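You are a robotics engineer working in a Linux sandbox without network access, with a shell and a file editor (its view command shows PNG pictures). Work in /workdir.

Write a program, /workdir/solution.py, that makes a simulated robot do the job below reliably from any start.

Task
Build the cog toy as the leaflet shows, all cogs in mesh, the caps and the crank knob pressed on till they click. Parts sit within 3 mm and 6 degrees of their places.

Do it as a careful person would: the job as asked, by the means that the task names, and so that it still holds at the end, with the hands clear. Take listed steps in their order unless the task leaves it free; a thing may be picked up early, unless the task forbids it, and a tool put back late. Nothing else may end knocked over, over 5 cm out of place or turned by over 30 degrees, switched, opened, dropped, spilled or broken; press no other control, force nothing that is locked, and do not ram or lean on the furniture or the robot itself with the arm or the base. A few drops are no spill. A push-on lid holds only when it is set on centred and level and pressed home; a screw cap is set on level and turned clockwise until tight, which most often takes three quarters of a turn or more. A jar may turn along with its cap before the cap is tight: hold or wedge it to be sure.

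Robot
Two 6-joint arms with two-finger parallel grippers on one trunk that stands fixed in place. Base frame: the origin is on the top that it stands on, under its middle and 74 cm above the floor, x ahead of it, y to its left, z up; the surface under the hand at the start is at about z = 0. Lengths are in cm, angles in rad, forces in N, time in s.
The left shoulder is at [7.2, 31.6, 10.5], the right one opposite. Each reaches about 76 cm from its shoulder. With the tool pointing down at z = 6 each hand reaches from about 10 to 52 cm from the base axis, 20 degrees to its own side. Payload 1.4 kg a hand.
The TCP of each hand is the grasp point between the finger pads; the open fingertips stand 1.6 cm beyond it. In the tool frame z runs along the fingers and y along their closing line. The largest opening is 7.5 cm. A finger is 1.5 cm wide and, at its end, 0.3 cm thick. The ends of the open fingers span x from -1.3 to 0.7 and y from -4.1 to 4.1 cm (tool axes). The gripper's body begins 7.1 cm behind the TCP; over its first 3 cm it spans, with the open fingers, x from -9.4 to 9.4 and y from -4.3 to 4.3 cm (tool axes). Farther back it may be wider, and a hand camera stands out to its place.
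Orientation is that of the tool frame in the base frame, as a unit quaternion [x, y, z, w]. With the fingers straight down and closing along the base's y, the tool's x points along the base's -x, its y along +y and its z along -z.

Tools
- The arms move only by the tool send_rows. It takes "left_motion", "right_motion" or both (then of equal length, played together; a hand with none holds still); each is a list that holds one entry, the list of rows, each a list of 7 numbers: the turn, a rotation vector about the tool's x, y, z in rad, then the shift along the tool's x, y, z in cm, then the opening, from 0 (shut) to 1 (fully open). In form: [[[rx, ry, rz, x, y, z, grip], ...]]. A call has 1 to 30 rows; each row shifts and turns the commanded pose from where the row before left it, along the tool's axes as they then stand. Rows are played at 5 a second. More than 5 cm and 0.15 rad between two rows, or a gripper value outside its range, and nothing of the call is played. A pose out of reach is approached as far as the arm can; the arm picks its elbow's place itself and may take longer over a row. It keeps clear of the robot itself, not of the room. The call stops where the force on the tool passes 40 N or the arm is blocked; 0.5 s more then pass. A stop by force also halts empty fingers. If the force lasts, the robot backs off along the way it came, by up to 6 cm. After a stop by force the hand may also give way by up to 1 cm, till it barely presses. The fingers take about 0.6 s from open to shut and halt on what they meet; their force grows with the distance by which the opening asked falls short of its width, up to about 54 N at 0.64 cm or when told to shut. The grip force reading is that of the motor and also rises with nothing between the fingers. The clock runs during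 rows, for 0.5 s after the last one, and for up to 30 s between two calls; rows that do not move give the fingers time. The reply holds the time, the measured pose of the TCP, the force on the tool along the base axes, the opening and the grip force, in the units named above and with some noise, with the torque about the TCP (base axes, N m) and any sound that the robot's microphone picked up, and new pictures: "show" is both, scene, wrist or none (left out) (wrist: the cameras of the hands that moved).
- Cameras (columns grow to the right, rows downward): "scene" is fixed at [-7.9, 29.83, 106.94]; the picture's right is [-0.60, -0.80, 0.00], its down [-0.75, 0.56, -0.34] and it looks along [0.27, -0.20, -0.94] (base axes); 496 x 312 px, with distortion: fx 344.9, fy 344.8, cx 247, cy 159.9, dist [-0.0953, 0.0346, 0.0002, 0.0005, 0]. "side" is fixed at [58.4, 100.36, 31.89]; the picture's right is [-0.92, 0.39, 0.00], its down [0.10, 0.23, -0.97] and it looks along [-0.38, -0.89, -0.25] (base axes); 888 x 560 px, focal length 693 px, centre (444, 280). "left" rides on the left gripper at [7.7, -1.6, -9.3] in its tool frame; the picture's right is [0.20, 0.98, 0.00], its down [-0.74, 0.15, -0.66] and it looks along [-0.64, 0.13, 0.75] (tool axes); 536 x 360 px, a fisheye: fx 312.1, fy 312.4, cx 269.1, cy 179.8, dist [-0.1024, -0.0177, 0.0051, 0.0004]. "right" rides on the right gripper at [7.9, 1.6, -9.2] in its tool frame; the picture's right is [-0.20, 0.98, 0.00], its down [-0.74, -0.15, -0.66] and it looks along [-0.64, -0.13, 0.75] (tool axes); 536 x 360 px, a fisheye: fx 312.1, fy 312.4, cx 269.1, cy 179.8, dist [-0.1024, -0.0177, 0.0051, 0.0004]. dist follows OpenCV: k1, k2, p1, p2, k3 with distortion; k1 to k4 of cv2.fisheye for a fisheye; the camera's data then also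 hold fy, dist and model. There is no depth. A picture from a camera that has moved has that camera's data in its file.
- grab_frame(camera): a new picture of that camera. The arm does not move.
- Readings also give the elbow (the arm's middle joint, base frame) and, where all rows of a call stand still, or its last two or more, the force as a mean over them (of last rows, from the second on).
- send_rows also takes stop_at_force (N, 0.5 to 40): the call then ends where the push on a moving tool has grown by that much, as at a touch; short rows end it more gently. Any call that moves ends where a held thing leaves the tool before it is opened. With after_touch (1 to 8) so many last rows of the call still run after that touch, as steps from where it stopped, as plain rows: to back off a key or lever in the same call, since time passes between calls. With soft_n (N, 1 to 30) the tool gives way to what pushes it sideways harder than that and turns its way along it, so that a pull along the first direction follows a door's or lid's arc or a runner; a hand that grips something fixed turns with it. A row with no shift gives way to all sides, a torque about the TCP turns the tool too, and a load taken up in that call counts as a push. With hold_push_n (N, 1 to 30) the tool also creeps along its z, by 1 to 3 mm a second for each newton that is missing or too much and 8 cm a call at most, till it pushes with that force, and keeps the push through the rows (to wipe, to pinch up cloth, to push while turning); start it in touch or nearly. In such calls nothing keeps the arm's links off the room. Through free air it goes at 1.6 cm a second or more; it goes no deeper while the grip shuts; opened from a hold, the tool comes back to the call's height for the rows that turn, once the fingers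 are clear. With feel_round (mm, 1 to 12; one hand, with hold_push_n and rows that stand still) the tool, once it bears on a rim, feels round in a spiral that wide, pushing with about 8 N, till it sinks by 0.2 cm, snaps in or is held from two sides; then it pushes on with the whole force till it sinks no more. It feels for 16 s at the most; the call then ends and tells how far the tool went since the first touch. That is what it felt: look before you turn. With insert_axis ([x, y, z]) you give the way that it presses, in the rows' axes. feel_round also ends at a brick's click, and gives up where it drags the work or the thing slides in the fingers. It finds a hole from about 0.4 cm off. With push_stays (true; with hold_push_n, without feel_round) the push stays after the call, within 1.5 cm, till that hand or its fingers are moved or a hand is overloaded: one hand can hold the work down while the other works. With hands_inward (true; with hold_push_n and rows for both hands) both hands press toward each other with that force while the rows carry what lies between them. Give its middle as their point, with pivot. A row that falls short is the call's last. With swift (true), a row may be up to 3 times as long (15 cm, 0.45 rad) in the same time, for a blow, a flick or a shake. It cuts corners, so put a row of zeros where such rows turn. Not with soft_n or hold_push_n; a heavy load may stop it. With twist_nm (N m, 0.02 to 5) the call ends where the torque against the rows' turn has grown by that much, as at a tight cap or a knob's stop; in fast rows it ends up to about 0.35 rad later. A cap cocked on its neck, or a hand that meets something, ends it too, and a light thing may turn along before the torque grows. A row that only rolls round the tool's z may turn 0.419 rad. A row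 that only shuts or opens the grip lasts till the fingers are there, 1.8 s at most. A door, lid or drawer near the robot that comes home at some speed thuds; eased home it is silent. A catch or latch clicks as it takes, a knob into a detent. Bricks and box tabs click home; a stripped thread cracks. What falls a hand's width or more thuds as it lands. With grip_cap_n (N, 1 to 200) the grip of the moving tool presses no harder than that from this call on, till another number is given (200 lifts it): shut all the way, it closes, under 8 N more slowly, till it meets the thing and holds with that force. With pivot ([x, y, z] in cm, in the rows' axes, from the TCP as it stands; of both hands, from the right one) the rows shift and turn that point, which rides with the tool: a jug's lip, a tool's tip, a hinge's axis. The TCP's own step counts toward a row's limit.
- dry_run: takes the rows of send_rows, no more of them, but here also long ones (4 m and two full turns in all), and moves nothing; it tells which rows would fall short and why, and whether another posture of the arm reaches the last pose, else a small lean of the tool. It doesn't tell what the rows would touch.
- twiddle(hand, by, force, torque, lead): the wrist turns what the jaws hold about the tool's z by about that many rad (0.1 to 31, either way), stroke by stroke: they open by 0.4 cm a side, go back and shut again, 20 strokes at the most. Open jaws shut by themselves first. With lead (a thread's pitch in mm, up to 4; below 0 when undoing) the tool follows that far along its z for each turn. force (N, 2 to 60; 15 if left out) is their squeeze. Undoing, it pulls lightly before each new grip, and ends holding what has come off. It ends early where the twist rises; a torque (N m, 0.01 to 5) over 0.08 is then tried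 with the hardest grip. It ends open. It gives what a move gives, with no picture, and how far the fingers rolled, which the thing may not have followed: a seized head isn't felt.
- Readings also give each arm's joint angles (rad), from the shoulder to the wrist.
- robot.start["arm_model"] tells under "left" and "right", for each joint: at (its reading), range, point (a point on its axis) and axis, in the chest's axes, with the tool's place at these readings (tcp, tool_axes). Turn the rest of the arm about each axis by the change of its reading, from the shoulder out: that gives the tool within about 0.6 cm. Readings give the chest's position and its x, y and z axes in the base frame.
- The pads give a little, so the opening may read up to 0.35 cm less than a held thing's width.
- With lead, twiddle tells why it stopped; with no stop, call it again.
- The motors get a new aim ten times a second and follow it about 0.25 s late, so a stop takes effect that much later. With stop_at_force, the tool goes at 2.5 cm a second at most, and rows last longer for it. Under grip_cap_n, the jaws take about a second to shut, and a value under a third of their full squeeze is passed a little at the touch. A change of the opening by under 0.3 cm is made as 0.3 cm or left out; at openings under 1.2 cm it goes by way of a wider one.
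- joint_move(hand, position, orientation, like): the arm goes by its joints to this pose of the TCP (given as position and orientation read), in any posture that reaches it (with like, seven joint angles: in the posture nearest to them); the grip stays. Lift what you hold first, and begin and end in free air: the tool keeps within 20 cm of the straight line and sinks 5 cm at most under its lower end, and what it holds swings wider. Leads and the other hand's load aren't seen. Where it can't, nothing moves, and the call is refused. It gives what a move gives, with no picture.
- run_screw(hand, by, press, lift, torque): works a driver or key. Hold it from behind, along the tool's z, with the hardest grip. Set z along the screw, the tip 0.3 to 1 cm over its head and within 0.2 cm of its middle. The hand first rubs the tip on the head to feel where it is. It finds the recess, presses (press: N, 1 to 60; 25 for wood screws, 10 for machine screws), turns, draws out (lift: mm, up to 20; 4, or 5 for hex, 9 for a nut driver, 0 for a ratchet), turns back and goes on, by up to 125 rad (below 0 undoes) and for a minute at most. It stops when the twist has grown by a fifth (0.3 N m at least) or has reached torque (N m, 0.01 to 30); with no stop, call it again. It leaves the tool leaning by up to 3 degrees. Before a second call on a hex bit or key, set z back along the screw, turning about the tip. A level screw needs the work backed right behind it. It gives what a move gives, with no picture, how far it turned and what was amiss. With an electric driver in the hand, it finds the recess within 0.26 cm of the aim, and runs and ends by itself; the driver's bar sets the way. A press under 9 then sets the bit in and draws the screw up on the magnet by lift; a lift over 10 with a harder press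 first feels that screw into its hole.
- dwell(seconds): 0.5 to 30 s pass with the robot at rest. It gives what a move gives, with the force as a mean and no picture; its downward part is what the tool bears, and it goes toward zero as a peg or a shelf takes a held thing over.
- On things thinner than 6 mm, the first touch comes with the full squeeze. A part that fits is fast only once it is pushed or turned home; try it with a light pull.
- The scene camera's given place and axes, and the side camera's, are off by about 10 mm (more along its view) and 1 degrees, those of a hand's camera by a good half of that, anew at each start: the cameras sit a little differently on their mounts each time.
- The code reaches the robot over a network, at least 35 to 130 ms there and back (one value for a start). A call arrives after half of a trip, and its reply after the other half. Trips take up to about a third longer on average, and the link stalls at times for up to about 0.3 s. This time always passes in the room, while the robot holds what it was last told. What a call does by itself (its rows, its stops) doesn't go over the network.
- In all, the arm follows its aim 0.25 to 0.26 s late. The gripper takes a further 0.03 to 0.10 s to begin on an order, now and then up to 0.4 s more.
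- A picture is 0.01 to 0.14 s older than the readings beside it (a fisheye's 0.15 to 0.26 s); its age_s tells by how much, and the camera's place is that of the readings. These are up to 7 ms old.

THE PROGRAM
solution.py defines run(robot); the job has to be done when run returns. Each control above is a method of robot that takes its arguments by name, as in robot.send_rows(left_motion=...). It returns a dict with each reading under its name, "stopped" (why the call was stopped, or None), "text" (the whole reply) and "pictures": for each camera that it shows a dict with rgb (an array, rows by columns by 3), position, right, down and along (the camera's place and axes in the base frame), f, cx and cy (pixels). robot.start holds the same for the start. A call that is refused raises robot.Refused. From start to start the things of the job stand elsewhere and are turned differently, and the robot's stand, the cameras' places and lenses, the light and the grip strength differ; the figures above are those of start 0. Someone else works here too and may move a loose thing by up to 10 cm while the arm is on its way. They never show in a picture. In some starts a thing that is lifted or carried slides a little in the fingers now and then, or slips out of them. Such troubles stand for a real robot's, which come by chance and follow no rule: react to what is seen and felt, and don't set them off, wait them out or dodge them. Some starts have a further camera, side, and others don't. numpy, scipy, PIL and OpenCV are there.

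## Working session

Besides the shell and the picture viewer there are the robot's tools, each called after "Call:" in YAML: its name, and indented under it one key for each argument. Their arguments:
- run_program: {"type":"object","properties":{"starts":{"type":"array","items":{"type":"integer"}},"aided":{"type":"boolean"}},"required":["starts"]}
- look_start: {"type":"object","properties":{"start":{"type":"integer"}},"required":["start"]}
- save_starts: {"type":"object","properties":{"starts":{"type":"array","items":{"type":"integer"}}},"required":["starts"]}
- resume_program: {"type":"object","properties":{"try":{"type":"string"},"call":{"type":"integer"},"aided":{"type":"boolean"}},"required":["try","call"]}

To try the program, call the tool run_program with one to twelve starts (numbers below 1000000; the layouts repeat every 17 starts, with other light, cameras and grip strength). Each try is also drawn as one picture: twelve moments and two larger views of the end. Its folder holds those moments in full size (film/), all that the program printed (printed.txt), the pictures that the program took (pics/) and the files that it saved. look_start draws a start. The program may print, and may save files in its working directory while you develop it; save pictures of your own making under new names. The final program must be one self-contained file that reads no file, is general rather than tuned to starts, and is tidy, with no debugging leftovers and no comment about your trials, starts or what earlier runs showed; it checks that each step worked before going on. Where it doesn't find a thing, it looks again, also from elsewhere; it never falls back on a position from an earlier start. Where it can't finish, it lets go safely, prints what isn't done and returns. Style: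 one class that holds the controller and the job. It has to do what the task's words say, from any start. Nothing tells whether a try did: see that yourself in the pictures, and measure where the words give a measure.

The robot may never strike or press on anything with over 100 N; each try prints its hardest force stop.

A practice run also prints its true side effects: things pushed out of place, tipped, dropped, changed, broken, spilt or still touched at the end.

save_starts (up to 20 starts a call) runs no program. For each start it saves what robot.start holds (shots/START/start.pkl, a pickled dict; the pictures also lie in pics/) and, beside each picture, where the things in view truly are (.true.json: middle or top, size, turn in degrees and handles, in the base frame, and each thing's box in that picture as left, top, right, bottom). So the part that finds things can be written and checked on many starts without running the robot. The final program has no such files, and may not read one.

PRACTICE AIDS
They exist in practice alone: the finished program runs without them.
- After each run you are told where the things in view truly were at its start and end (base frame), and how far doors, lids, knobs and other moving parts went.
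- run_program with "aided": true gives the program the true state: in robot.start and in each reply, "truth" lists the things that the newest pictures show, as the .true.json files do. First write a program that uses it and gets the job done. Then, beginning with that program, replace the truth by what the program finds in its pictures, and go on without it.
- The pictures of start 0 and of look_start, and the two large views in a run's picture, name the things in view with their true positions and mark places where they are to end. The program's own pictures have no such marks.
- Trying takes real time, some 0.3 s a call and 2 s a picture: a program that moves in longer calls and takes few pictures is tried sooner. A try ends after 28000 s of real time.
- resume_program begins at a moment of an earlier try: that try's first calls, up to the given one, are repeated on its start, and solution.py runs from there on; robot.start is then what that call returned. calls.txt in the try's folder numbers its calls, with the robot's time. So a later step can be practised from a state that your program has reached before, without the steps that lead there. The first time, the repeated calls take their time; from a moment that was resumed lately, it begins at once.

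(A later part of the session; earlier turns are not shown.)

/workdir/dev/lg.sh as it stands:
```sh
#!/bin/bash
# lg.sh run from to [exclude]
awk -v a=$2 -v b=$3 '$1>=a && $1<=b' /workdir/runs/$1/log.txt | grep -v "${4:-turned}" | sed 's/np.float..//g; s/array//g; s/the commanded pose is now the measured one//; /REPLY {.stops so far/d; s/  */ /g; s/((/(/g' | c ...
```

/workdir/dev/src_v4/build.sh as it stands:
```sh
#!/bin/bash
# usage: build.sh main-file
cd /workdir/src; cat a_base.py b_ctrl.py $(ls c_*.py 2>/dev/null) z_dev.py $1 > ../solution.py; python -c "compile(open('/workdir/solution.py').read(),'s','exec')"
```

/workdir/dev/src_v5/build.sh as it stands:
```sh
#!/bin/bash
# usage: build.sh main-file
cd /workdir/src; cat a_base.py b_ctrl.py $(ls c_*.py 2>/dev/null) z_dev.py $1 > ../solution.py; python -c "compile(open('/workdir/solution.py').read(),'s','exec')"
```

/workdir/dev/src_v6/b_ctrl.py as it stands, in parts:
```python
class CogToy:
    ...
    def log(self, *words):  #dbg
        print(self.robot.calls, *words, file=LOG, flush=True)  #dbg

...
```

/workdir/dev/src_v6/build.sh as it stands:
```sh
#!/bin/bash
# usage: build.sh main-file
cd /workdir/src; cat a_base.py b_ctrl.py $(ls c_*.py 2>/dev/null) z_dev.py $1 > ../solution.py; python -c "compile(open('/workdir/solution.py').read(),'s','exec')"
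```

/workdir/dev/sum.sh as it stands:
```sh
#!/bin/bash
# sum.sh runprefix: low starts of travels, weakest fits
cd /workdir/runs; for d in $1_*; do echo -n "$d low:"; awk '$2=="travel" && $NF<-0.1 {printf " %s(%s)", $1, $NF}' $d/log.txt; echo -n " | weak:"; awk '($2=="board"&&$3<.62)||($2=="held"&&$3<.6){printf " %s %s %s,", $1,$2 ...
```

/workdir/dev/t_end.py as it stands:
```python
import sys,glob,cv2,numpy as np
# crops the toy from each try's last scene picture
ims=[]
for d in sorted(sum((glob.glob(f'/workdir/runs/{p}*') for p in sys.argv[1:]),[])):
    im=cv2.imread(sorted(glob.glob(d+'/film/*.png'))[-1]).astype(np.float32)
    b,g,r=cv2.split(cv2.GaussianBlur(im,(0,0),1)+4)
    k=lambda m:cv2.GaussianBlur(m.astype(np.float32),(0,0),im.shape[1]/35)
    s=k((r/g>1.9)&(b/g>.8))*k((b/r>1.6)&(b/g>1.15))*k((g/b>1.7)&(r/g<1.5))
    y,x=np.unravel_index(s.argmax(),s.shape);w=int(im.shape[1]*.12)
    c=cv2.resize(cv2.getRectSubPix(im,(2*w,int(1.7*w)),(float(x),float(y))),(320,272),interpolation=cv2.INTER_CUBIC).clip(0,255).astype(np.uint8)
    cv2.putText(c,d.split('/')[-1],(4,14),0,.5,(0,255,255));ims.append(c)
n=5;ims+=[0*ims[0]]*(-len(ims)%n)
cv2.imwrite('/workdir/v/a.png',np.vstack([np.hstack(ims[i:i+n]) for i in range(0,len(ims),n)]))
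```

View /workdir/v/a.png

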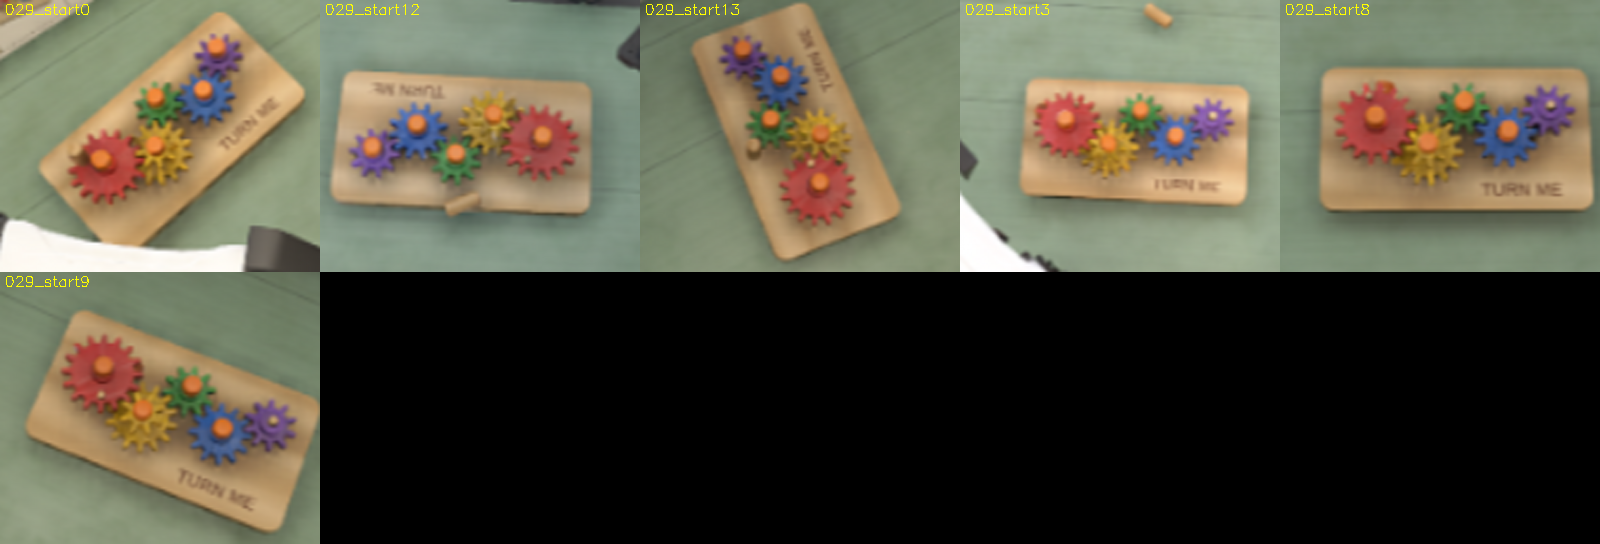

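```bash
cd /workdir; src/build.sh m_main.py; cat src/m_main.py
```

```text
def run(robot):
    CogToy(Recorder(robot)).run()
    LOG.flush()
    print('; '.join(line.strip().replace('TROUBLE ', '')[:60] for line in open('log.txt') if 'TROUBLE' in line)[:500])
```

Call:
run_program:
  starts: [2001,2002,2003,2004,2005,2006,2007,2008,2009,2010,2011,2012]

```text
start 2001: the program ran to its end; ended at 578 s after 378 calls; force stops 0; side effects: none; picture: runs/030_start2001/film.png
truly, at the start (base frame, cm): cog board middle [28.7, 16.2, 3.7], turned -90.0 degrees; red cog middle [11.9, 1.2, 1.1], turned -108.0 degrees; tall spacer middle [45.9, 16.0, 1.2], turned 140.0 degrees; yellow cog middle [18.7, 42.7, 1.4], turned 133.0 degrees; short spacer middle [37.1, 50.4, 0.5], turned 38.0 degrees; green cog middle [16.9, -23.2, 1.1], turned -107.0 degrees; short spacer middle [15.9, 10.3, 0.5], turned 64.0 degrees; blue cog middle [39.6, 41.6, 1.1], turned 11.0 degrees; short spacer middle [45.0, 30.8, 0.5], turned 61.0 degrees; purple cog middle [41.5, -22.0, 1.1], turned -97.0 degrees; short spacer middle [41.4, 10.5, 0.5], turned -70.0 degrees; axle cap middle [31.4, 45.5, 0.8], turned -75.0 degrees; axle cap middle [27.0, 61.8, 0.8], turned 2.0 degrees; axle cap middle [47.0, 8.6, 0.8], turned 74.0 degrees; axle cap middle [29.5, -24.2, 0.8], turned 158.0 degrees; axle cap middle [18.1, -11.3, 0.8], turned 87.0 degrees
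truly, at the end (base frame, cm): cog board middle [28.8, 16.2, 3.7], turned -90.0 degrees; red cog middle [29.5, 25.1, 5.5], turned -38.0 degrees; tall spacer middle [29.5, 25.0, 3.2], turned 95.0 degrees; yellow cog middle [27.0, 19.5, 4.3], turned 24.0 degrees; short spacer middle [31.5, 6.3, 2.5], turned -38.0 degrees; green cog middle [31.7, 15.6, 4.0], turned 178.0 degrees; blue cog middle [28.5, 11.0, 4.0], turned -62.0 degrees; short spacer middle [27.0, 19.5, 2.5], turned 30.0 degrees; purple cog middle [31.5, 6.3, 4.0], turned 73.0 degrees; short spacer middle [28.5, 11.1, 2.5], turned -84.0 degrees; axle cap middle [29.5, 25.0, 7.4], turned -118.0 degrees; axle cap middle [27.0, 19.5, 6.4], turned -87.0 degrees; axle cap middle [28.5, 11.0, 5.9], turned -31.0 degrees; axle cap middle [31.4, 6.3, 5.9], turned -51.0 degrees; axle cap middle [31.6, 15.6, 5.9], turned 71.0 degrees; crank knob middle [31.6, 23.4, 7.6], turned 58.0 degrees
The cog toy is built.

start 2002: the program ran to its end; ended at 540 s after 351 calls; force stops 0; side effects: none; picture: runs/030_start2002/film.png
truly, at the start (base frame, cm): cog board middle [29.2, -0.2, 3.7], turned -7.0 degrees; red cog middle [26.0, -28.9, 1.1], turned -120.0 degrees; tall spacer middle [42.6, 22.7, 1.2], turned 13.0 degrees; yellow cog middle [21.9, 18.2, 1.4], turned -81.0 degrees; short spacer middle [44.7, 16.4, 0.5], turned -61.0 degrees; green cog middle [50.5, -37.6, 1.1], turned -39.0 degrees; short spacer middle [25.7, 32.7, 0.5], turned 21.0 degrees; blue cog middle [35.2, 33.3, 1.1], turned 115.0 degrees; short spacer middle [37.4, -27.4, 0.5], turned -146.0 degrees; purple cog middle [16.4, -15.0, 1.1], turned 90.0 degrees; short spacer middle [50.5, -28.2, 0.5], turned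 20.0 degrees; axle cap middle [33.4, 18.9, 0.8], turned 91.0 degrees; axle cap middle [45.4, 43.6, 0.8], turned -4.0 degrees; axle cap middle [25.4, 37.1, 0.8], turned -85.0 degrees; axle cap middle [36.2, -35.1, 0.8], turned 26.0 degrees; axle cap middle [32.4, -13.1, 0.8], turned 118.0 degrees
truly, at the end (base frame, cm): cog board middle [29.2, -0.2, 3.7], turned -7.0 degrees; red cog middle [20.5, 1.7, 5.5], turned -12.0 degrees; tall spacer middle [20.5, 1.7, 3.2], turned -42.0 degrees; yellow cog middle [25.7, -1.6, 4.3], turned -136.0 degrees; short spacer middle [25.7, -1.6, 2.5], turned -126.0 degrees; green cog middle [30.1, 2.7, 4.0], turned 24.0 degrees; short spacer middle [30.2, 2.6, 2.5], turned 0.0 degrees; blue cog middle [34.3, -1.1, 4.0], turned -21.0 degrees; short spacer middle [34.3, -1.1, 2.5], turned -18.0 degrees; purple cog middle [39.4, 1.3, 4.0], turned 65.0 degrees; short spacer middle [39.3, 1.4, 2.5], turned 61.0 degrees; axle cap middle [20.5, 1.7, 7.4], turned 57.0 degrees; axle cap middle [30.1, 2.6, 5.9], turned -69.0 degrees; axle cap middle [25.7, -1.5, 6.4], turned -164.0 degrees; axle cap middle [39.3, 1.3, 5.9], turned 160.0 degrees; axle cap middle [34.3, -1.1, 5.9], turned -140.0 degrees
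The cog toy is built.

start 2003: the program ran to its end; ended at 708 s after 501 calls; force stops 0; side effects: none; picture: runs/030_start2003/film.png
truly, at the start (base frame, cm): cog board middle [24.6, -16.0, 3.7], turned -86.0 degrees; red cog middle [15.1, -43.9, 1.1], turned 141.0 degrees; tall spacer middle [54.5, -1.8, 1.2], turned -69.0 degrees; yellow cog middle [0.6, -14.5, 1.4], turned 176.0 degrees; green cog middle [3.3, -56.8, 1.1], turned 105.0 degrees; short spacer middle [27.6, 13.1, 0.5], turned 27.0 degrees; blue cog middle [19.8, 15.1, 1.1], turned 35.0 degrees; short spacer middle [38.0, -25.9, 0.5], turned 71.0 degrees; purple cog middle [39.2, -60.1, 1.1], turned -139.0 degrees; short spacer middle [28.5, -50.6, 0.5], turned -151.0 degrees; axle cap middle [6.4, 14.9, 0.8], turned -158.0 degrees; axle cap middle [13.1, 23.9, 0.8], turned 41.0 degrees; axle cap middle [37.4, -18.7, 0.8], turned -120.0 degrees; axle cap middle [44.3, -30.9, 0.8], turned -165.0 degrees; axle cap middle [29.4, -55.0, 0.8], turned -125.0 degrees; crank knob middle [30.1, -38.3, 0.9], turned -161.0 degrees
truly, at the end (base frame, cm): cog board middle [24.7, -16.0, 3.7], turned -86.0 degrees; red cog middle [24.9, -7.1, 5.5], turned -138.0 degrees; tall spacer middle [24.9, -7.1, 3.2], turned -138.0 degrees; yellow cog middle [22.7, -12.8, 4.3], turned 145.0 degrees; green cog middle [27.6, -16.5, 4.0], turned -129.0 degrees; blue cog middle [24.7, -21.2, 4.0], turned 80.0 degrees; short spacer middle [22.7, -12.8, 2.5], turned 120.0 degrees; purple cog middle [27.9, -25.8, 4.0], turned -161.0 degrees; short spacer middle [24.7, -21.2, 2.5], turned -72.0 degrees; axle cap middle [24.7, -21.2, 5.9], turned 159.0 degrees; axle cap middle [27.9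, -25.7, 5.9], turned -107.0 degrees; axle cap middle [24.9, -7.2, 7.4], turned -86.0 degrees; axle cap middle [27.6, -16.4, 5.9], turned -41.0 degrees; axle cap middle [22.7, -12.8, 6.4], turned -33.0 degrees; crank knob middle [22.9, -9.0, 7.6], turned -140.0 degrees; orange two-by-three brick middle [27.9, 77.2, 1.2], turned -89.0 degrees
The cog toy is built.
174 right hand out of reach, approached as far as the arm ca; 179 right hand out of reach, approached as far as the arm ca; 243 the red cog slipped out of the fingers; 334 there is no clear way; 345 there is no clear way; 397 there is no clear way; 422 the cap slipped out of the fingers

start 2004: the program ran to its end; ended at 734 s after 492 calls; force stops 0; side effects: none; picture: runs/030_start2004/film.png
truly, at the start (base frame, cm): cog board middle [29.9, -13.1, 3.7], turned -90.0 degrees; red cog middle [24.6, -53.1, 1.1], turned 3.0 degrees; tall spacer middle [42.6, -3.1, 1.2], turned 119.0 degrees; yellow cog middle [36.2, 12.6, 1.4], turned 12.0 degrees; short spacer middle [37.2, 4.9, 0.5], turned 76.0 degrees; green cog middle [18.9, -36.5, 1.1], turned -176.0 degrees; short spacer middle [12.0, 17.6, 0.5], turned -137.0 degrees; blue cog middle [35.5, 34.5, 1.1], turned -99.0 degrees; short spacer middle [15.7, -12.2, 0.5], turned -33.0 degrees; purple cog middle [37.5, -40.7, 1.1], turned 178.0 degrees; short spacer middle [24.2, -30.5, 0.5], turned -10.0 degrees; axle cap middle [49.8, 20.0, 0.8], turned -54.0 degrees; axle cap middle [19.6, 22.3, 0.8], turned 169.0 degrees; axle cap middle [24.0, 10.8, 0.8], turned -152.0 degrees; axle cap middle [48.4, -30.2, 0.8], turned -175.0 degrees; axle cap middle [47.2, -26.0, 0.8], turned 98.0 degrees
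truly, at the end (base frame, cm): cog board middle [29.9, -13.1, 3.7], turned -90.0 degrees; red cog middle [30.7, -4.2, 5.5], turned -18.0 degrees; tall spacer middle [30.7, -4.2, 3.2], turned 122.0 degrees; yellow cog middle [28.2, -9.8, 4.3], turned -17.0 degrees; short spacer middle [29.7, -18.2, 2.5], turned 61.0 degrees; green cog middle [32.8, -13.6, 4.0], turned -89.0 degrees; short spacer middle [32.6, -22.9, 2.5], turned -44.0 degrees; blue cog middle [29.6, -18.2, 4.0], turned 131.0 degrees; short spacer middle [28.2, -9.7, 2.5], turned -46.0 degrees; purple cog middle [32.5, -23.0, 4.0], turned -159.0 degrees; short spacer middle [32.8, -13.6, 2.5], turned 81.0 degrees; axle cap middle [32.6, -23.0, 5.9], turned -174.0 degrees; axle cap middle [29.6, -18.2, 5.9], turned 62.0 degrees; axle cap middle [32.8, -13.7, 5.9], turned -91.0 degrees; axle cap middle [28.2, -9.8, 6.4], turned -53.0 degrees; axle cap middle [30.7, -4.3, 7.4], turned 129.0 degrees
The cog toy is built.
377 the knob slipped out of the fingers; 411 the knob slipped out of the fingers; 411 no hand can take the knob

start 2005: the program ran to its end; ended at 547 s after 356 calls; force stops 0; side effects: none; picture: runs/030_start2005/film.png
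truly, at the start (base frame, cm): cog board middle [20.0, 4.6, 3.7], turned -88.0 degrees; red cog middle [14.0, -18.8, 1.1], turned 16.0 degrees; tall spacer middle [33.5, 9.4, 1.2], turned -174.0 degrees; yellow cog middle [36.5, 20.1, 1.4], turned 98.0 degrees; short spacer middle [41.5, 7.4, 0.5], turned 55.0 degrees; green cog middle [26.0, -35.9, 1.1], turned -109.0 degrees; short spacer middle [45.0, 49.6, 0.5], turned -153.0 degrees; blue cog middle [29.2, 47.7, 1.1], turned 39.0 degrees; short spacer middle [27.3, -14.4, 0.5], turned 35.0 degrees; purple cog middle [46.0, -31.5, 1.1], turned -4.0 degrees; short spacer middle [35.3, -23.0, 0.5], turned 155.0 degrees; axle cap middle [22.5, 33.5, 0.8], turned -53.0 degrees; axle cap middle [36.1, 34.0, 0.8], turned -71.0 degrees; axle cap middle [42.2, 2.4, 0.8], turned -27.0 degrees; axle cap middle [48.2, 14.2, 0.8], turned 72.0 degrees; axle cap middle [31.6, -0.9, 0.8], turned 14.0 degrees
truly, at the end (base frame, cm): cog board middle [20.0, 4.6, 3.7], turned -88.0 degrees; red cog middle [20.4, 13.5, 5.5], turned -59.0 degrees; tall spacer middle [20.4, 13.4, 3.2], turned -172.0 degrees; yellow cog middle [18.1, 7.9, 4.3], turned 70.0 degrees; short spacer middle [19.9, -0.6, 2.5], turned 85.0 degrees; green cog middle [22.9, 4.1, 4.0], turned 45.0 degrees; short spacer middle [23.0, -5.3, 2.5], turned 117.0 degrees; blue cog middle [19.9, -0.6, 4.0], turned -98.0 degrees; short spacer middle [22.8, 4.1, 2.5], turned 125.0 degrees; purple cog middle [23.0, -5.2, 4.0], turned 47.0 degrees; short spacer middle [18.1, 7.9, 2.5], turned -70.0 degrees; axle cap middle [18.1, 7.8, 6.4], turned -144.0 degrees; axle cap middle [20.5, 13.4, 7.4], turned -119.0 degrees; axle cap middle [19.8, -0.6, 5.9], turned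 -43.0 degrees; axle cap middle [22.9, -5.2, 5.9], turned 87.0 degrees; axle cap middle [22.9, 4.1, 5.9], turned 72.0 degrees
The cog toy is built.

start 2006: the program ran to its end; ended at 540 s after 357 calls; force stops 0; side effects: none; picture: runs/030_start2006/film.png
truly, at the start (base frame, cm): cog board middle [30.8, 21.1, 3.7], turned -82.0 degrees; red cog middle [16.3, -11.4, 1.1], turned 36.0 degrees; tall spacer middle [19.4, 59.5, 1.2], turned 150.0 degrees; yellow cog middle [13.2, 9.7, 1.4], turned 172.0 degrees; short spacer middle [49.7, 50.8, 0.5], turned -96.0 degrees; green cog middle [41.3, -0.9, 1.1], turned 9.0 degrees; short spacer middle [16.8, 18.0, 0.5], turned 142.0 degrees; blue cog middle [28.6, 45.5, 1.1], turned -111.0 degrees; short spacer middle [4.2, 8.7, 0.5], turned 146.0 degrees; purple cog middle [20.7, -23.9, 1.1], turned 122.0 degrees; short spacer middle [31.1, -30.2, 0.5], turned 15.0 degrees; axle cap middle [35.7, 58.7, 0.8], turned 93.0 degrees; axle cap middle [47.1, 38.9, 0.8], turned -16.0 degrees; axle cap middle [39.9, 46.3, 0.8], turned 10.0 degrees; axle cap middle [53.4, -18.2, 0.8], turned 172.0 degrees; axle cap middle [28.0, -14.8, 0.8], turned 52.0 degrees
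truly, at the end (base frame, cm): cog board middle [30.9, 21.1, 3.7], turned -82.0 degrees; red cog middle [30.4, 30.0, 5.5], turned 34.0 degrees; tall spacer middle [30.5, 30.0, 3.2], turned 96.0 degrees; yellow cog middle [28.7, 24.2, 4.3], turned -139.0 degrees; green cog middle [33.8, 21.0, 4.0], turned -83.0 degrees; short spacer middle [28.7, 24.2, 2.5], turned 148.0 degrees; blue cog middle [31.3, 16.0, 4.0], turned -161.0 degrees; short spacer middle [33.8, 20.9, 2.5], turned 137.0 degrees; purple cog middle [34.8, 11.7, 4.0], turned 29.0 degrees; short spacer middle [34.8, 11.7, 2.5], turned 68.0 degrees; axle cap middle [33.8, 20.9, 5.9], turned -35.0 degrees; axle cap middle [28.7, 24.2, 6.4], turned -112.0 degrees; axle cap middle [30.5, 30.0, 7.4], turned -12.0 degrees; axle cap middle [34.8, 11.7, 5.9], turned -151.0 degrees; axle cap middle [31.2, 16.0, 5.9], turned -74.0 degrees; crank knob middle [32.7, 31.5, 7.6], turned 5.0 degrees
The cog toy is built.

start 2007: the program ran to its end; ended at 719 s after 460 calls; force stops 0; side effects: none; picture: runs/030_start2007/film.png
truly, at the start (base frame, cm): cog board middle [26.5, -12.8, 3.7], turned -92.0 degrees; red cog middle [22.0, -36.6, 1.1], turned 11.0 degrees; tall spacer middle [9.5, 10.4, 1.2], turned -100.0 degrees; yellow cog middle [11.3, -3.6, 1.4], turned -73.0 degrees; short spacer middle [28.8, 13.9, 0.5], turned -50.0 degrees; green cog middle [32.9, -37.4, 1.1], turned -152.0 degrees; short spacer middle [42.7, -0.3, 0.5], turned -28.0 degrees; blue cog middle [33.8, 29.2, 1.1], turned 119.0 degrees; short spacer middle [41.0, -33.6, 0.5], turned 111.0 degrees; purple cog middle [53.6, -48.8, 1.1], turned -124.0 degrees; short spacer middle [49.1, -16.0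, 0.5], turned 61.0 degrees; axle cap middle [48.2, 8.2, 0.8], turned -8.0 degrees; axle cap middle [42.9, 11.3, 0.8], turned 0.0 degrees; axle cap middle [47.1, 29.4, 0.8], turned -46.0 degrees; axle cap middle [32.1, -47.1, 0.8], turned 165.0 degrees; axle cap middle [54.9, -39.6, 0.8], turned 4.0 degrees
truly, at the end (base frame, cm): cog board middle [26.5, -12.8, 3.7], turned -92.0 degrees; red cog middle [27.6, -4.1, 5.5], turned 168.0 degrees; tall spacer middle [27.5, -4.0, 3.2], turned -176.0 degrees; yellow cog middle [24.9, -9.4, 4.3], turned -78.0 degrees; short spacer middle [26.1, -18.0, 2.5], turned 159.0 degrees; green cog middle [29.4, -13.5, 4.0], turned -116.0 degrees; short spacer middle [29.4, -13.5, 2.5], turned -149.0 degrees; blue cog middle [26.1, -18.0, 4.0], turned -2.0 degrees; short spacer middle [24.9, -9.5, 2.5], turned 156.0 degrees; purple cog middle [28.9, -22.8, 4.0], turned -75.0 degrees; short spacer middle [28.9, -22.8, 2.5], turned -54.0 degrees; axle cap middle [28.9, -22.8, 5.9], turned -68.0 degrees; axle cap middle [26.1, -18.0, 5.9], turned -104.0 degrees; axle cap middle [24.8, -9.5, 6.4], turned 148.0 degrees; axle cap middle [27.6, -4.0, 7.4], turned -75.0 degrees; axle cap middle [29.4, -13.5, 5.9], turned -130.0 degrees
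The cog toy is built.

start 2008: the program ran to its end; ended at 679 s after 514 calls; force stops 0; side effects: none; picture: runs/030_start2008/film.png
truly, at the start (base frame, cm): cog board middle [22.9, -0.6, 3.7], turned -103.0 degrees; red cog middle [46.7, -36.4, 1.1], turned -103.0 degrees; tall spacer middle [8.8, 14.0, 1.2], turned -39.0 degrees; yellow cog middle [40.3, 9.1, 1.4], turned -106.0 degrees; short spacer middle [38.9, 36.5, 0.5], turned -115.0 degrees; green cog middle [39.4, -24.8, 1.1], turned 0.0 degrees; short spacer middle [11.9, 23.5, 0.5], turned 74.0 degrees; blue cog middle [18.1, 41.3, 1.1], turned 75.0 degrees; short spacer middle [14.3, -29.1, 0.5], turned 34.0 degrees; purple cog middle [47.1, -6.9, 1.1], turned -62.0 degrees; short spacer middle [35.9, -31.2, 0.5], turned 150.0 degrees; axle cap middle [37.7, 30.8, 0.8], turned 150.0 degrees; axle cap middle [18.8, 23.6, 0.8], turned 91.0 degrees; axle cap middle [37.6, 22.6, 0.8], turned 176.0 degrees; axle cap middle [35.1, -38.7, 0.8], turned 165.0 degrees; axle cap middle [19.2, -20.4, 0.8], turned -146.0 degrees
truly, at the end (base frame, cm): cog board middle [22.9, -0.6, 3.7], turned -103.0 degrees; red cog middle [25.6, 7.8, 5.5], turned -59.0 degrees; tall spacer middle [25.7, 7.7, 3.2], turned -21.0 degrees; yellow cog middle [21.9, 3.0, 4.3], turned -152.0 degrees; short spacer middle [22.0, 3.0, 2.5], turned 173.0 degrees; green cog middle [25.6, -1.8, 4.0], turned 32.0 degrees; short spacer middle [21.5, -5.6, 2.5], turned -89.0 degrees; blue cog middle [21.5, -5.6, 4.0], turned -24.0 degrees; short spacer middle [23.3, -10.9, 2.5], turned 31.0 degrees; purple cog middle [23.3, -10.9, 4.0], turned 34.0 degrees; short spacer middle [25.6, -1.8, 2.5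], turned -148.0 degrees; axle cap middle [21.9, 3.0, 6.4], turned 93.0 degrees; axle cap middle [23.3, -10.9, 5.9], turned 109.0 degrees; axle cap middle [25.6, 7.8, 7.4], turned 149.0 degrees; axle cap middle [25.6, -1.9, 5.9], turned -132.0 degrees; axle cap middle [21.5, -5.6, 5.9], turned -84.0 degrees
The cog toy is built.
117 there is no clear way; 128 right hand out of reach, approached as far as the arm ca; 144 there is no clear way; 151 the fingers missed the short spacer; 223 there is no clear way; 239 there is no clear way

start 2009: the program ran to its end; ended at 564 s after 369 calls; force stops 0; side effects: none; picture: runs/030_start2009/film.png
truly, at the start (base frame, cm): cog board middle [28.8, 19.7, 3.7], turned -88.0 degrees; red cog middle [18.7, -3.3, 1.1], turned -100.0 degrees; tall spacer middle [19.6, 48.5, 1.2], turned 132.0 degrees; yellow cog middle [44.8, 30.1, 1.4], turned 127.0 degrees; short spacer middle [36.7, 58.8, 0.5], turned 144.0 degrees; green cog middle [12.6, -16.7, 1.1], turned 49.0 degrees; short spacer middle [37.5, 52.6, 0.5], turned 180.0 degrees; blue cog middle [8.0, 44.8, 1.1], turned -14.0 degrees; short spacer middle [39.4, -0.2, 0.5], turned 115.0 degrees; purple cog middle [51.3, -11.3, 1.1], turned -170.0 degrees; short spacer middle [12.8, 18.2, 0.5], turned -161.0 degrees; axle cap middle [44.9, 40.5, 0.8], turned 120.0 degrees; axle cap middle [8.8, 55.1, 0.8], turned -174.0 degrees; axle cap middle [25.8, 52.1, 0.8], turned 178.0 degrees; axle cap middle [29.4, -7.7, 0.8], turned -26.0 degrees; axle cap middle [40.9, 9.8, 0.8], turned 137.0 degrees
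truly, at the end (base frame, cm): cog board middle [28.8, 19.7, 3.7], turned -88.0 degrees; red cog middle [29.2, 28.6, 5.5], turned -42.0 degrees; tall spacer middle [29.3, 28.5, 3.2], turned 86.0 degrees; yellow cog middle [26.9, 22.9, 4.3], turned 171.0 degrees; short spacer middle [28.6, 14.5, 2.5], turned -6.0 degrees; green cog middle [31.7, 19.2, 4.0], turned 82.0 degrees; short spacer middle [26.9, 23.0, 2.5], turned 107.0 degrees; blue cog middle [28.6, 14.5, 4.0], turned -158.0 degrees; short spacer middle [31.8, 9.9, 2.5], turned 131.0 degrees; purple cog middle [31.7, 10.0, 4.0], turned -132.0 degrees; axle cap middle [28.6, 14.5, 5.9], turned 18.0 degrees; axle cap middle [26.9, 23.0, 6.4], turned 84.0 degrees; axle cap middle [29.3, 28.6, 7.4], turned 133.0 degrees; axle cap middle [31.7, 9.9, 5.9], turned -86.0 degrees; axle cap middle [31.7, 19.2, 5.9], turned 92.0 degrees; crank knob middle [31.3, 26.7, 7.6], turned 95.0 degrees
The cog toy is built.

start 2010: the program ran to its end; ended at 686 s after 460 calls; force stops 0; side effects: none; picture: runs/030_start2010/film.png
truly, at the start (base frame, cm): cog board middle [29.9, -13.5, 3.7], turned -90.0 degrees; red cog middle [14.3, -17.0, 1.1], turned -83.0 degrees; tall spacer middle [38.7, 14.7, 1.2], turned -175.0 degrees; yellow cog middle [34.6, 29.7, 1.4], turned -29.0 degrees; short spacer middle [40.1, 10.0, 0.5], turned -73.0 degrees; green cog middle [25.0, -52.8, 1.1], turned 26.0 degrees; short spacer middle [35.7, 5.4, 0.5], turned -39.0 degrees; blue cog middle [25.5, 14.6, 1.1], turned -29.0 degrees; short spacer middle [34.7, -33.4, 0.5], turned 160.0 degrees; purple cog middle [18.8, -36.3, 1.1], turned 144.0 degrees; short spacer middle [53.7, -43.0, 0.5],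 turned 63.0 degrees; axle cap middle [44.1, 15.0, 0.8], turned -173.0 degrees; axle cap middle [18.0, -2.5, 0.8], turned -49.0 degrees; axle cap middle [17.8, 22.9, 0.8], turned -82.0 degrees; axle cap middle [34.7, -37.6, 0.8], turned 63.0 degrees; axle cap middle [46.3, -30.1, 0.8], turned 99.0 degrees
truly, at the end (base frame, cm): cog board middle [29.9, -13.5, 3.7], turned -90.0 degrees; red cog middle [30.6, -4.7, 5.5], turned -73.0 degrees; tall spacer middle [30.6, -4.7, 3.2], turned 141.0 degrees; yellow cog middle [28.1, -10.3, 4.3], turned 97.0 degrees; short spacer middle [32.6, -23.4, 2.5], turned -119.0 degrees; green cog middle [32.7, -14.1, 4.0], turned 112.0 degrees; blue cog middle [29.6, -18.7, 4.0], turned 112.0 degrees; short spacer middle [28.1, -10.2, 2.5], turned 160.0 degrees; purple cog middle [32.6, -23.4, 4.0], turned -134.0 degrees; short spacer middle [29.6, -18.7, 2.5], turned -11.0 degrees; axle cap middle [32.6, -23.4, 5.9], turned 157.0 degrees; axle cap middle [28.1, -10.2, 6.4], turned -93.0 degrees; axle cap middle [29.6, -18.7, 5.9], turned 145.0 degrees; axle cap middle [30.6, -4.7, 7.4], turned -176.0 degrees; axle cap middle [32.8, -14.1, 5.9], turned 159.0 degrees; crank knob middle [31.4, -7.3, 7.6], turned 178.0 degrees
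The cog toy is built.
415 there is no room to put the knob down

start 2011: the program ran to its end; ended at 738 s after 473 calls; force stops 0; side effects: none; picture: runs/030_start2011/film.png
truly, at the start (base frame, cm): cog board middle [33.1, -11.7, 3.7], turned -92.0 degrees; red cog middle [21.9, -41.1, 1.1], turned -97.0 degrees; tall spacer middle [7.4, -8.1, 1.2], turned 75.0 degrees; yellow cog middle [25.1, 19.9, 1.4], turned 14.0 degrees; short spacer middle [49.8, -13.1, 0.5], turned -124.0 degrees; green cog middle [23.2, -58.0, 1.1], turned 75.0 degrees; short spacer middle [36.2, 34.6, 0.5], turned -158.0 degrees; blue cog middle [39.9, 15.9, 1.1], turned 111.0 degrees; short spacer middle [44.7, -25.1, 0.5], turned 152.0 degrees; purple cog middle [53.2, -52.7, 1.1], turned 73.0 degrees; short spacer middle [31.3, -30.5, 0.5], turned -41.0 degrees; axle cap middle [47.7, 4.0, 0.8], turned 16.0 degrees; axle cap middle [37.5, 23.6, 0.8], turned -109.0 degrees; axle cap middle [26.1, 28.1, 0.8], turned 66.0 degrees; axle cap middle [11.4, -16.0, 0.8], turned -138.0 degrees; axle cap middle [46.7, -56.0, 0.8], turned 22.0 degrees
truly, at the end (base frame, cm): cog board middle [33.9, -12.3, 3.7], turned -96.0 degrees; red cog middle [35.6, -3.6, 5.5], turned -54.0 degrees; tall spacer middle [35.6, -3.6, 3.2], turned 36.0 degrees; yellow cog middle [32.6, -8.8, 4.3], turned 45.0 degrees; short spacer middle [33.1, -17.4, 2.5], turned 52.0 degrees; green cog middle [36.8, -13.2, 4.0], turned -7.0 degrees; short spacer middle [35.5, -22.4, 2.5], turned 67.0 degrees; blue cog middle [33.1, -17.4, 4.0], turned 110.0 degrees; short spacer middle [32.5, -8.8, 2.5], turned -107.0 degrees; purple cog middle [35.6, -22.4, 4.0], turned 146.0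 degrees; short spacer middle [36.8, -13.1, 2.5], turned -50.0 degrees; axle cap middle [35.5, -22.4, 5.9], turned -110.0 degrees; axle cap middle [35.6, -3.6, 7.4], turned -144.0 degrees; axle cap middle [33.1, -17.4, 5.9], turned -31.0 degrees; axle cap middle [32.5, -8.8, 6.4], turned 122.0 degrees; axle cap middle [36.8, -13.2, 5.9], turned -121.0 degrees
The cog toy is built.
129 the short spacer slipped out of the fingers; 296 the cap slipped out of the fingers

start 2012: the program ran to its end; ended at 687 s after 454 calls; force stops 0; side effects: none; picture: runs/030_start2012/film.png
truly, at the start (base frame, cm): cog board middle [37.0, -15.9, 3.7], turned -45.0 degrees; red cog middle [66.0, -43.9, 1.1], turned 162.0 degrees; tall spacer middle [44.6, -1.2, 1.2], turned -92.0 degrees; yellow cog middle [12.4, -6.3, 1.4], turned 157.0 degrees; short spacer middle [7.6, 7.2, 0.5], turned 19.0 degrees; green cog middle [55.4, -50.9, 1.1], turned 169.0 degrees; short spacer middle [21.8, 6.6, 0.5], turned -47.0 degrees; blue cog middle [15.2, 23.6, 1.1], turned -148.0 degrees; short spacer middle [42.7, -49.0, 0.5], turned 161.0 degrees; purple cog middle [40.9, -38.9, 1.1], turned 60.0 degrees; short spacer middle [58.6, -31.1, 0.5], turned -82.0 degrees; axle cap middle [37.6, 5.1, 0.8], turned -7.0 degrees; axle cap middle [37.0, 15.2, 0.8], turned -63.0 degrees; axle cap middle [28.5, 12.0, 0.8], turned -48.0 degrees; axle cap middle [67.5, -24.6, 0.8], turned -83.0 degrees; axle cap middle [52.4, -26.0, 0.8], turned 124.0 degrees
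truly, at the end (base frame, cm): cog board middle [37.0, -15.9, 3.7], turned -45.0 degrees; red cog middle [31.4, -9.1, 5.5], turned -134.0 degrees; tall spacer middle [31.3, -9.1, 3.2], turned 178.0 degrees; yellow cog middle [33.4, -14.9, 4.3], turned 129.0 degrees; short spacer middle [40.5, -19.8, 2.5], turned 32.0 degrees; green cog middle [39.5, -14.2, 4.0], turned -7.0 degrees; short spacer middle [33.5, -14.8, 2.5], turned -92.0 degrees; blue cog middle [40.5, -19.7, 4.0], turned -126.0 degrees; short spacer middle [39.5, -14.3, 2.5], turned -157.0 degrees; purple cog middle [45.9, -21.0, 4.0], turned 178.0 degrees; short spacer middle [45.9, -20.9, 2.5], turned -97.0 degrees; axle cap middle [31.3, -9.1, 7.4], turned -114.0 degrees; axle cap middle [40.5, -19.8, 5.9], turned -78.0 degrees; axle cap middle [33.4, -14.8, 6.4], turned 176.0 degrees; axle cap middle [45.9, -21.0, 5.9], turned 7.0 degrees; axle cap middle [39.5, -14.3, 5.9], turned 154.0 degrees
The cog toy is built.
374 the cap slipped out of the fingers
```

```bash
cd /workdir/dev; python t_end.py 030; ./sum.sh 030 | cut -c1-200
```

```text
030_start2001 low: | weak: | felt 2 search 0 surveys 1
030_start2002 low: | weak: | felt 0 search 0 surveys 1
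030_start2003 low: | weak: | felt 0 search 2 surveys 1
030_start2004 low: | weak: | felt 0 search 3 surveys 1
030_start2005 low: | weak: | felt 0 search 0 surveys 1
030_start2006 low: | weak: | felt 1 search 0 surveys 1
030_start2007 low: | weak: | felt 2 search 1 surveys 1
030_start2008 low: 154(-0.59) | weak: | felt 1 search 1 surveys 1
030_start2009 low: | weak: | felt 1 search 0 surveys 1
030_start2010 low: | weak: | felt 0 search 1 surveys 1
030_start2011 low: 472(-0.73) | weak: | felt 1 search 2 surveys 1
030_start2012 low: 248(-0.44) 376(-0.56) | weak: | felt 0 search 2 surveys 1
```

View /workdir/v/a.png

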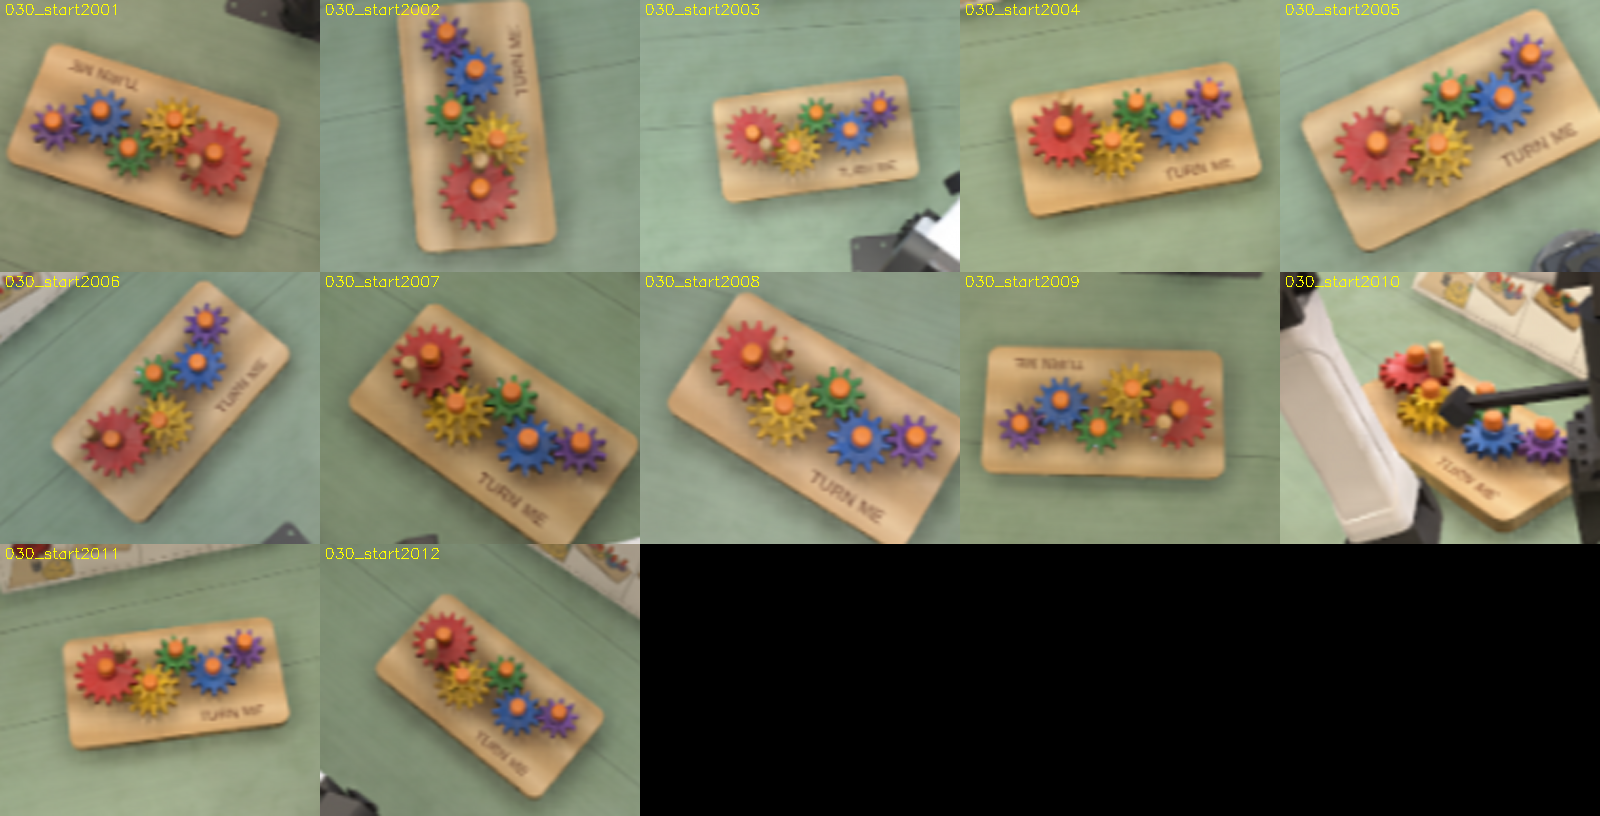

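```bash
cd /workdir/dev; grep -E "^[0-9]+ +board" ../runs/030_start2011/log.txt | sed 's/np.float..//g; s/array//g; s/  */ /g' | awk '{gsub(/[\[\](),]/," "); if ($5*$5+$6*$6>.06) print}' | cut -c1-100; ./lg.sh 030_start2011 455 480 "turned" 170
```

```text
455 hover (1.0), 48, ([-0.26, -0.25, -0.06, 0. , -0. , -0. ]), ([0.02, 0.05, 0.07])) [ 0. -0.67]
456 glide [-0.2 -0.23 -2.82] miss [0.16 0.13 0.13] [-0.11 -0.14 0.47] F [0.6, 0.2, 0.1]
457 glide [-0.16 -0.13 -0.93] miss [-0.04 -0.06 -0.02] [-0.02 0.18 0.03] F [0.9, 1.5, 0.3]
458 gripped 1.64
459 glide [0. 0. 3.5] miss [-0.07 0.06 -0.36] [ 0.37 0.18 -0.14] F [-0.1, 0.7, 0.2]
459 == knob 0 held ([ 15.97, -48.25, 3.07]), 'upright', (0.5)) right board open 1.6 lean -0.0 tilts 9 10
460 travel right [36.96 -2.62 12.2 ] way 1 rows 19 1.28 0.89
462 glide [ 0.2 0.25 -0.54] miss [-0.02 0.03 -0.02] [-0.31 0.23 -0.16] F [-1.6, -0.2, -0.7]
462 held 0.88 0 29 [-0.23 0.07 0.05 -0. -0.01 -0. ]
462 board 0.83 357 [ 0.06 -0.07 -0.03 0. 0. -0. ] [0.02 0.01 0.02]
463 glide [ 0.05 -0.31 -0.4 ] miss [ 0.02 0.23 -0.05] [-0.12 -0.16 0.16] F [-0.1, -0.8, -0.3]
464 glide [-0.02 -0.23 -0.25] miss [ 0.03 -0.08 -0.34] [-0.46 0.07 0.11] F [0.5, 0.1, 0.3]
465 glide [ 0. 0. -1.26] miss [0.02 0.02 0.75] [ 0.64 -0.36 0.07] F [-0.7, 0.0, 0.2]
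466 glide [0. 0. 0.4] miss [-0. -0.01 -0.31] [-0.05 0.11 0. ] F [-0.7, -1.3, 0.0]
467 REPLY {'the right tool went since the first touch': [-0.07, 0.12, -0.02]} opening 1.64
467 felt [ 0. 0.17 -0.1 ]
468 REPLY {'heard': 'snap'} opening 1.64
468 glide [ 0. 0. -2.2] miss [-0.02 0.11 1.99] [ 1.09 -1.16 -0.03] F [-0.4, -1.2, 15.7]
469 glide [0. 0. 1.64] miss [ 0.07 0.04 -1.55] [-0.57 0.77 0.06] F [-0.3, -1.7, 7.9]
471 glide [0. 0. 3.5] miss [-0.03 0.02 -0.37] [ 0.06 0.15 -0.01] F [-0.3, -0.2, -0.7]
472 travel right [ 18.02 -42.02 14. ] way 1 rows 17 -0.28 -0.73
```

```bash
cd /workdir/dev; ./lg.sh 030_start2008 100 160 "turned\|board\|  held" 190 | cut -c1-190
```

```text
100 travel left [18.02 42.02 14. ] way 1 rows 28 1.59 1.2
114 dry 17 right hand would fall short: row 16, 17 (row 16: the arm would meet the robot's body; short by 1.5 cm and 0.035 rad; another posture of the arm reaches the last pose)
115 dry 17 right hand would fall short: row 16, 17 (row 16: the arm would meet the robot's body; short by 1.5 cm and 0.035 rad; another posture of the arm reaches the last pose)
117 dry 16 right hand would fall short: row 15, 16 (row 15: the arm would meet the robot's body; short by 1.1 cm and 0.017 rad; another posture of the arm reaches the last pose)
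117 travel right [ 14. -26.96 5.22] way 5 rows False -0.4 1.2
117 TROUBLE there is no clear way
125 travel right [ 13.64 -26.77 5.3 ] way 5 rows 13 1.62 1.2
126 hover (0.87), 81, ([-0.31, 0.08, 0.16, -0. , -0. , -0. ]), ([0.02, 0.02, 0.07])) [ 0. -1.7]
127 glide [-0.45 0.2 -2.61] miss [-0.04 0.01 -0.02] [-0.01 -0.1 -0.17] F [0.1, -0.8, 0.8]
128 REPLY {'right hand out of reach, approached as far as the arm can': "row 1 (row 1: the arm would meet the robot's body; short by 0.3 cm and 0.0 rad)"} opening 7.5
128 glide [ 0.04 -0.01 -0.78] miss [-0.13 0.02 0.28] [-0.1 -0.09 0.07] F [1.2, -0.2, 0.0]
128 TROUBLE right hand out of reach, approached as far as the arm can
129 glide [0. 0. 2.] miss [-0.1 0.03 -0.33] [0.05 0.38 0.11] F [0.6, 0.4, -0.6]
144 travel right [ 12.98 -26.58 5.46] way 5 rows False -0.4 0.13
144 TROUBLE there is no clear way
146 travel right [ 12.91 -28.73 5.7 ] way 1 rows 3 0.47 0.21
147 hover (0.83), 80, ([-0.03, 0.13, 0.13, -0. , 0. , -0. ]), ([0.01, 0.03, 0.07])) [ 0. -1.7]
148 glide [ 0.05 0.01 -2.49] miss [ 0.08 -0.13 0.23] [-0.35 -0.21 -0.45] F [-0.8, 0.4, 0.2]
149 glide [-0.08 0.13 -1.03] miss [ 0.1 -0.04 0.03] [-0.45 0.08 -0.67] F [0.5, 0.1, 0.5]
150 gripped 0.0
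151 TROUBLE the fingers missed the short spacer
152 glide [0. 0. 2.] miss [-0.19 -0.01 -0.34] [0.04 0.16 0.08] F [-0.4, -1.2, -1.9]
154 travel right [ 49.28 -36.22 5.32] way 1 rows 10 0.01 -0.59
155 hover (0.26), 79, ([ 0.19, -0.02, 0. , -0. , 0. , 0. ]), ([0.06, 0.03, 0.08])) [ 0. -1.7]
155 == search short spacer
156 travel right [ 41.08 -38.52 12.25] way 1 rows 3 2.79 1.2
158 travel right [ 49.44 -35.02 10. ] way 1 rows 13 6.2 1.2
160 travel right [ 49.44 -42.02 10. ] way 1 rows 25 6.34 1.2
```

```bash
cd /workdir/dev; grep -E "== |TROUBLE|gripped" ../runs/030_start2008/log.txt | sed 's/np.float..//g; s/array//g; s/  */ /g' | awk '$1>=100 && $1<=262' | cut -c1-150; python - <<'E'
import re,numpy as np
for l in open('/workdir/runs/030_start2011/log.txt'):
    w=l.split()
    if len(w)>2 and w[1]=='board':
        v=[float(x) for x in re.findall(r'-?\d+\.?\d*(?:e-?\d+)?',l)]
        if np.hypot(v[3],v[4])>.25 or abs(v[8])>.015: print(l.strip()[:100])
E
```

```text
117 TROUBLE there is no clear way
117 == short spacer 4 free (([ 12.8 , -28.93, 0. ]), 'upright', (11.0)) right board open 7.5 lean 0.0 tilts 10 10
128 TROUBLE right hand out of reach, approached as far as the arm can
129 == short spacer 4 free (([ 12.53, -28.84, 0.15]), 'upright', (12.6)) right board open 7.5 lean -0.0 tilts 10 10
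144 TROUBLE there is no clear way
144 == short spacer 4 free (([ 12.53, -28.84, 0.15]), 'upright', (14.2)) right board open 3.6 lean -0.26 tilts 18 18
150 gripped 0.0
151 TROUBLE the fingers missed the short spacer
152 == short spacer 4 free (([ 49.44, -38.52, 0. ]), 'upright', (7.0)) right board open 7.5 lean 0.0 tilts 10 10
155 == search short spacer
208 == short spacer 4 free (([ 12.51, -30.11, 0.02]), 'upright', (12.9)) right board open 7.5 lean -0.0 tilts 0 0
223 TROUBLE there is no clear way
223 == short spacer 4 free (([ 12.51, -30.11, 0.02]), 'upright', (14.5)) right board open 3.6 lean 0.26 tilts 18 18
239 TROUBLE there is no clear way
239 == short spacer 4 free (([ 12.51, -30.11, 0.02]), 'upright', (16.1)) right [ 21. -42. 0.] open 7.5 lean -0.0 tilts 25 25
247 gripped 1.92
248 == short spacer 4 held (([ 13.32, -27.87, 3.26]), 'upright', (2.7)) right board open 1.9 lean -0.0 tilts 26 25
257 == tall spacer 0 free (([ 7.36, 14.16, 0.04]), 'upright', (0.1)) left board open 3.6 lean -0.0 tilts 0 0
```

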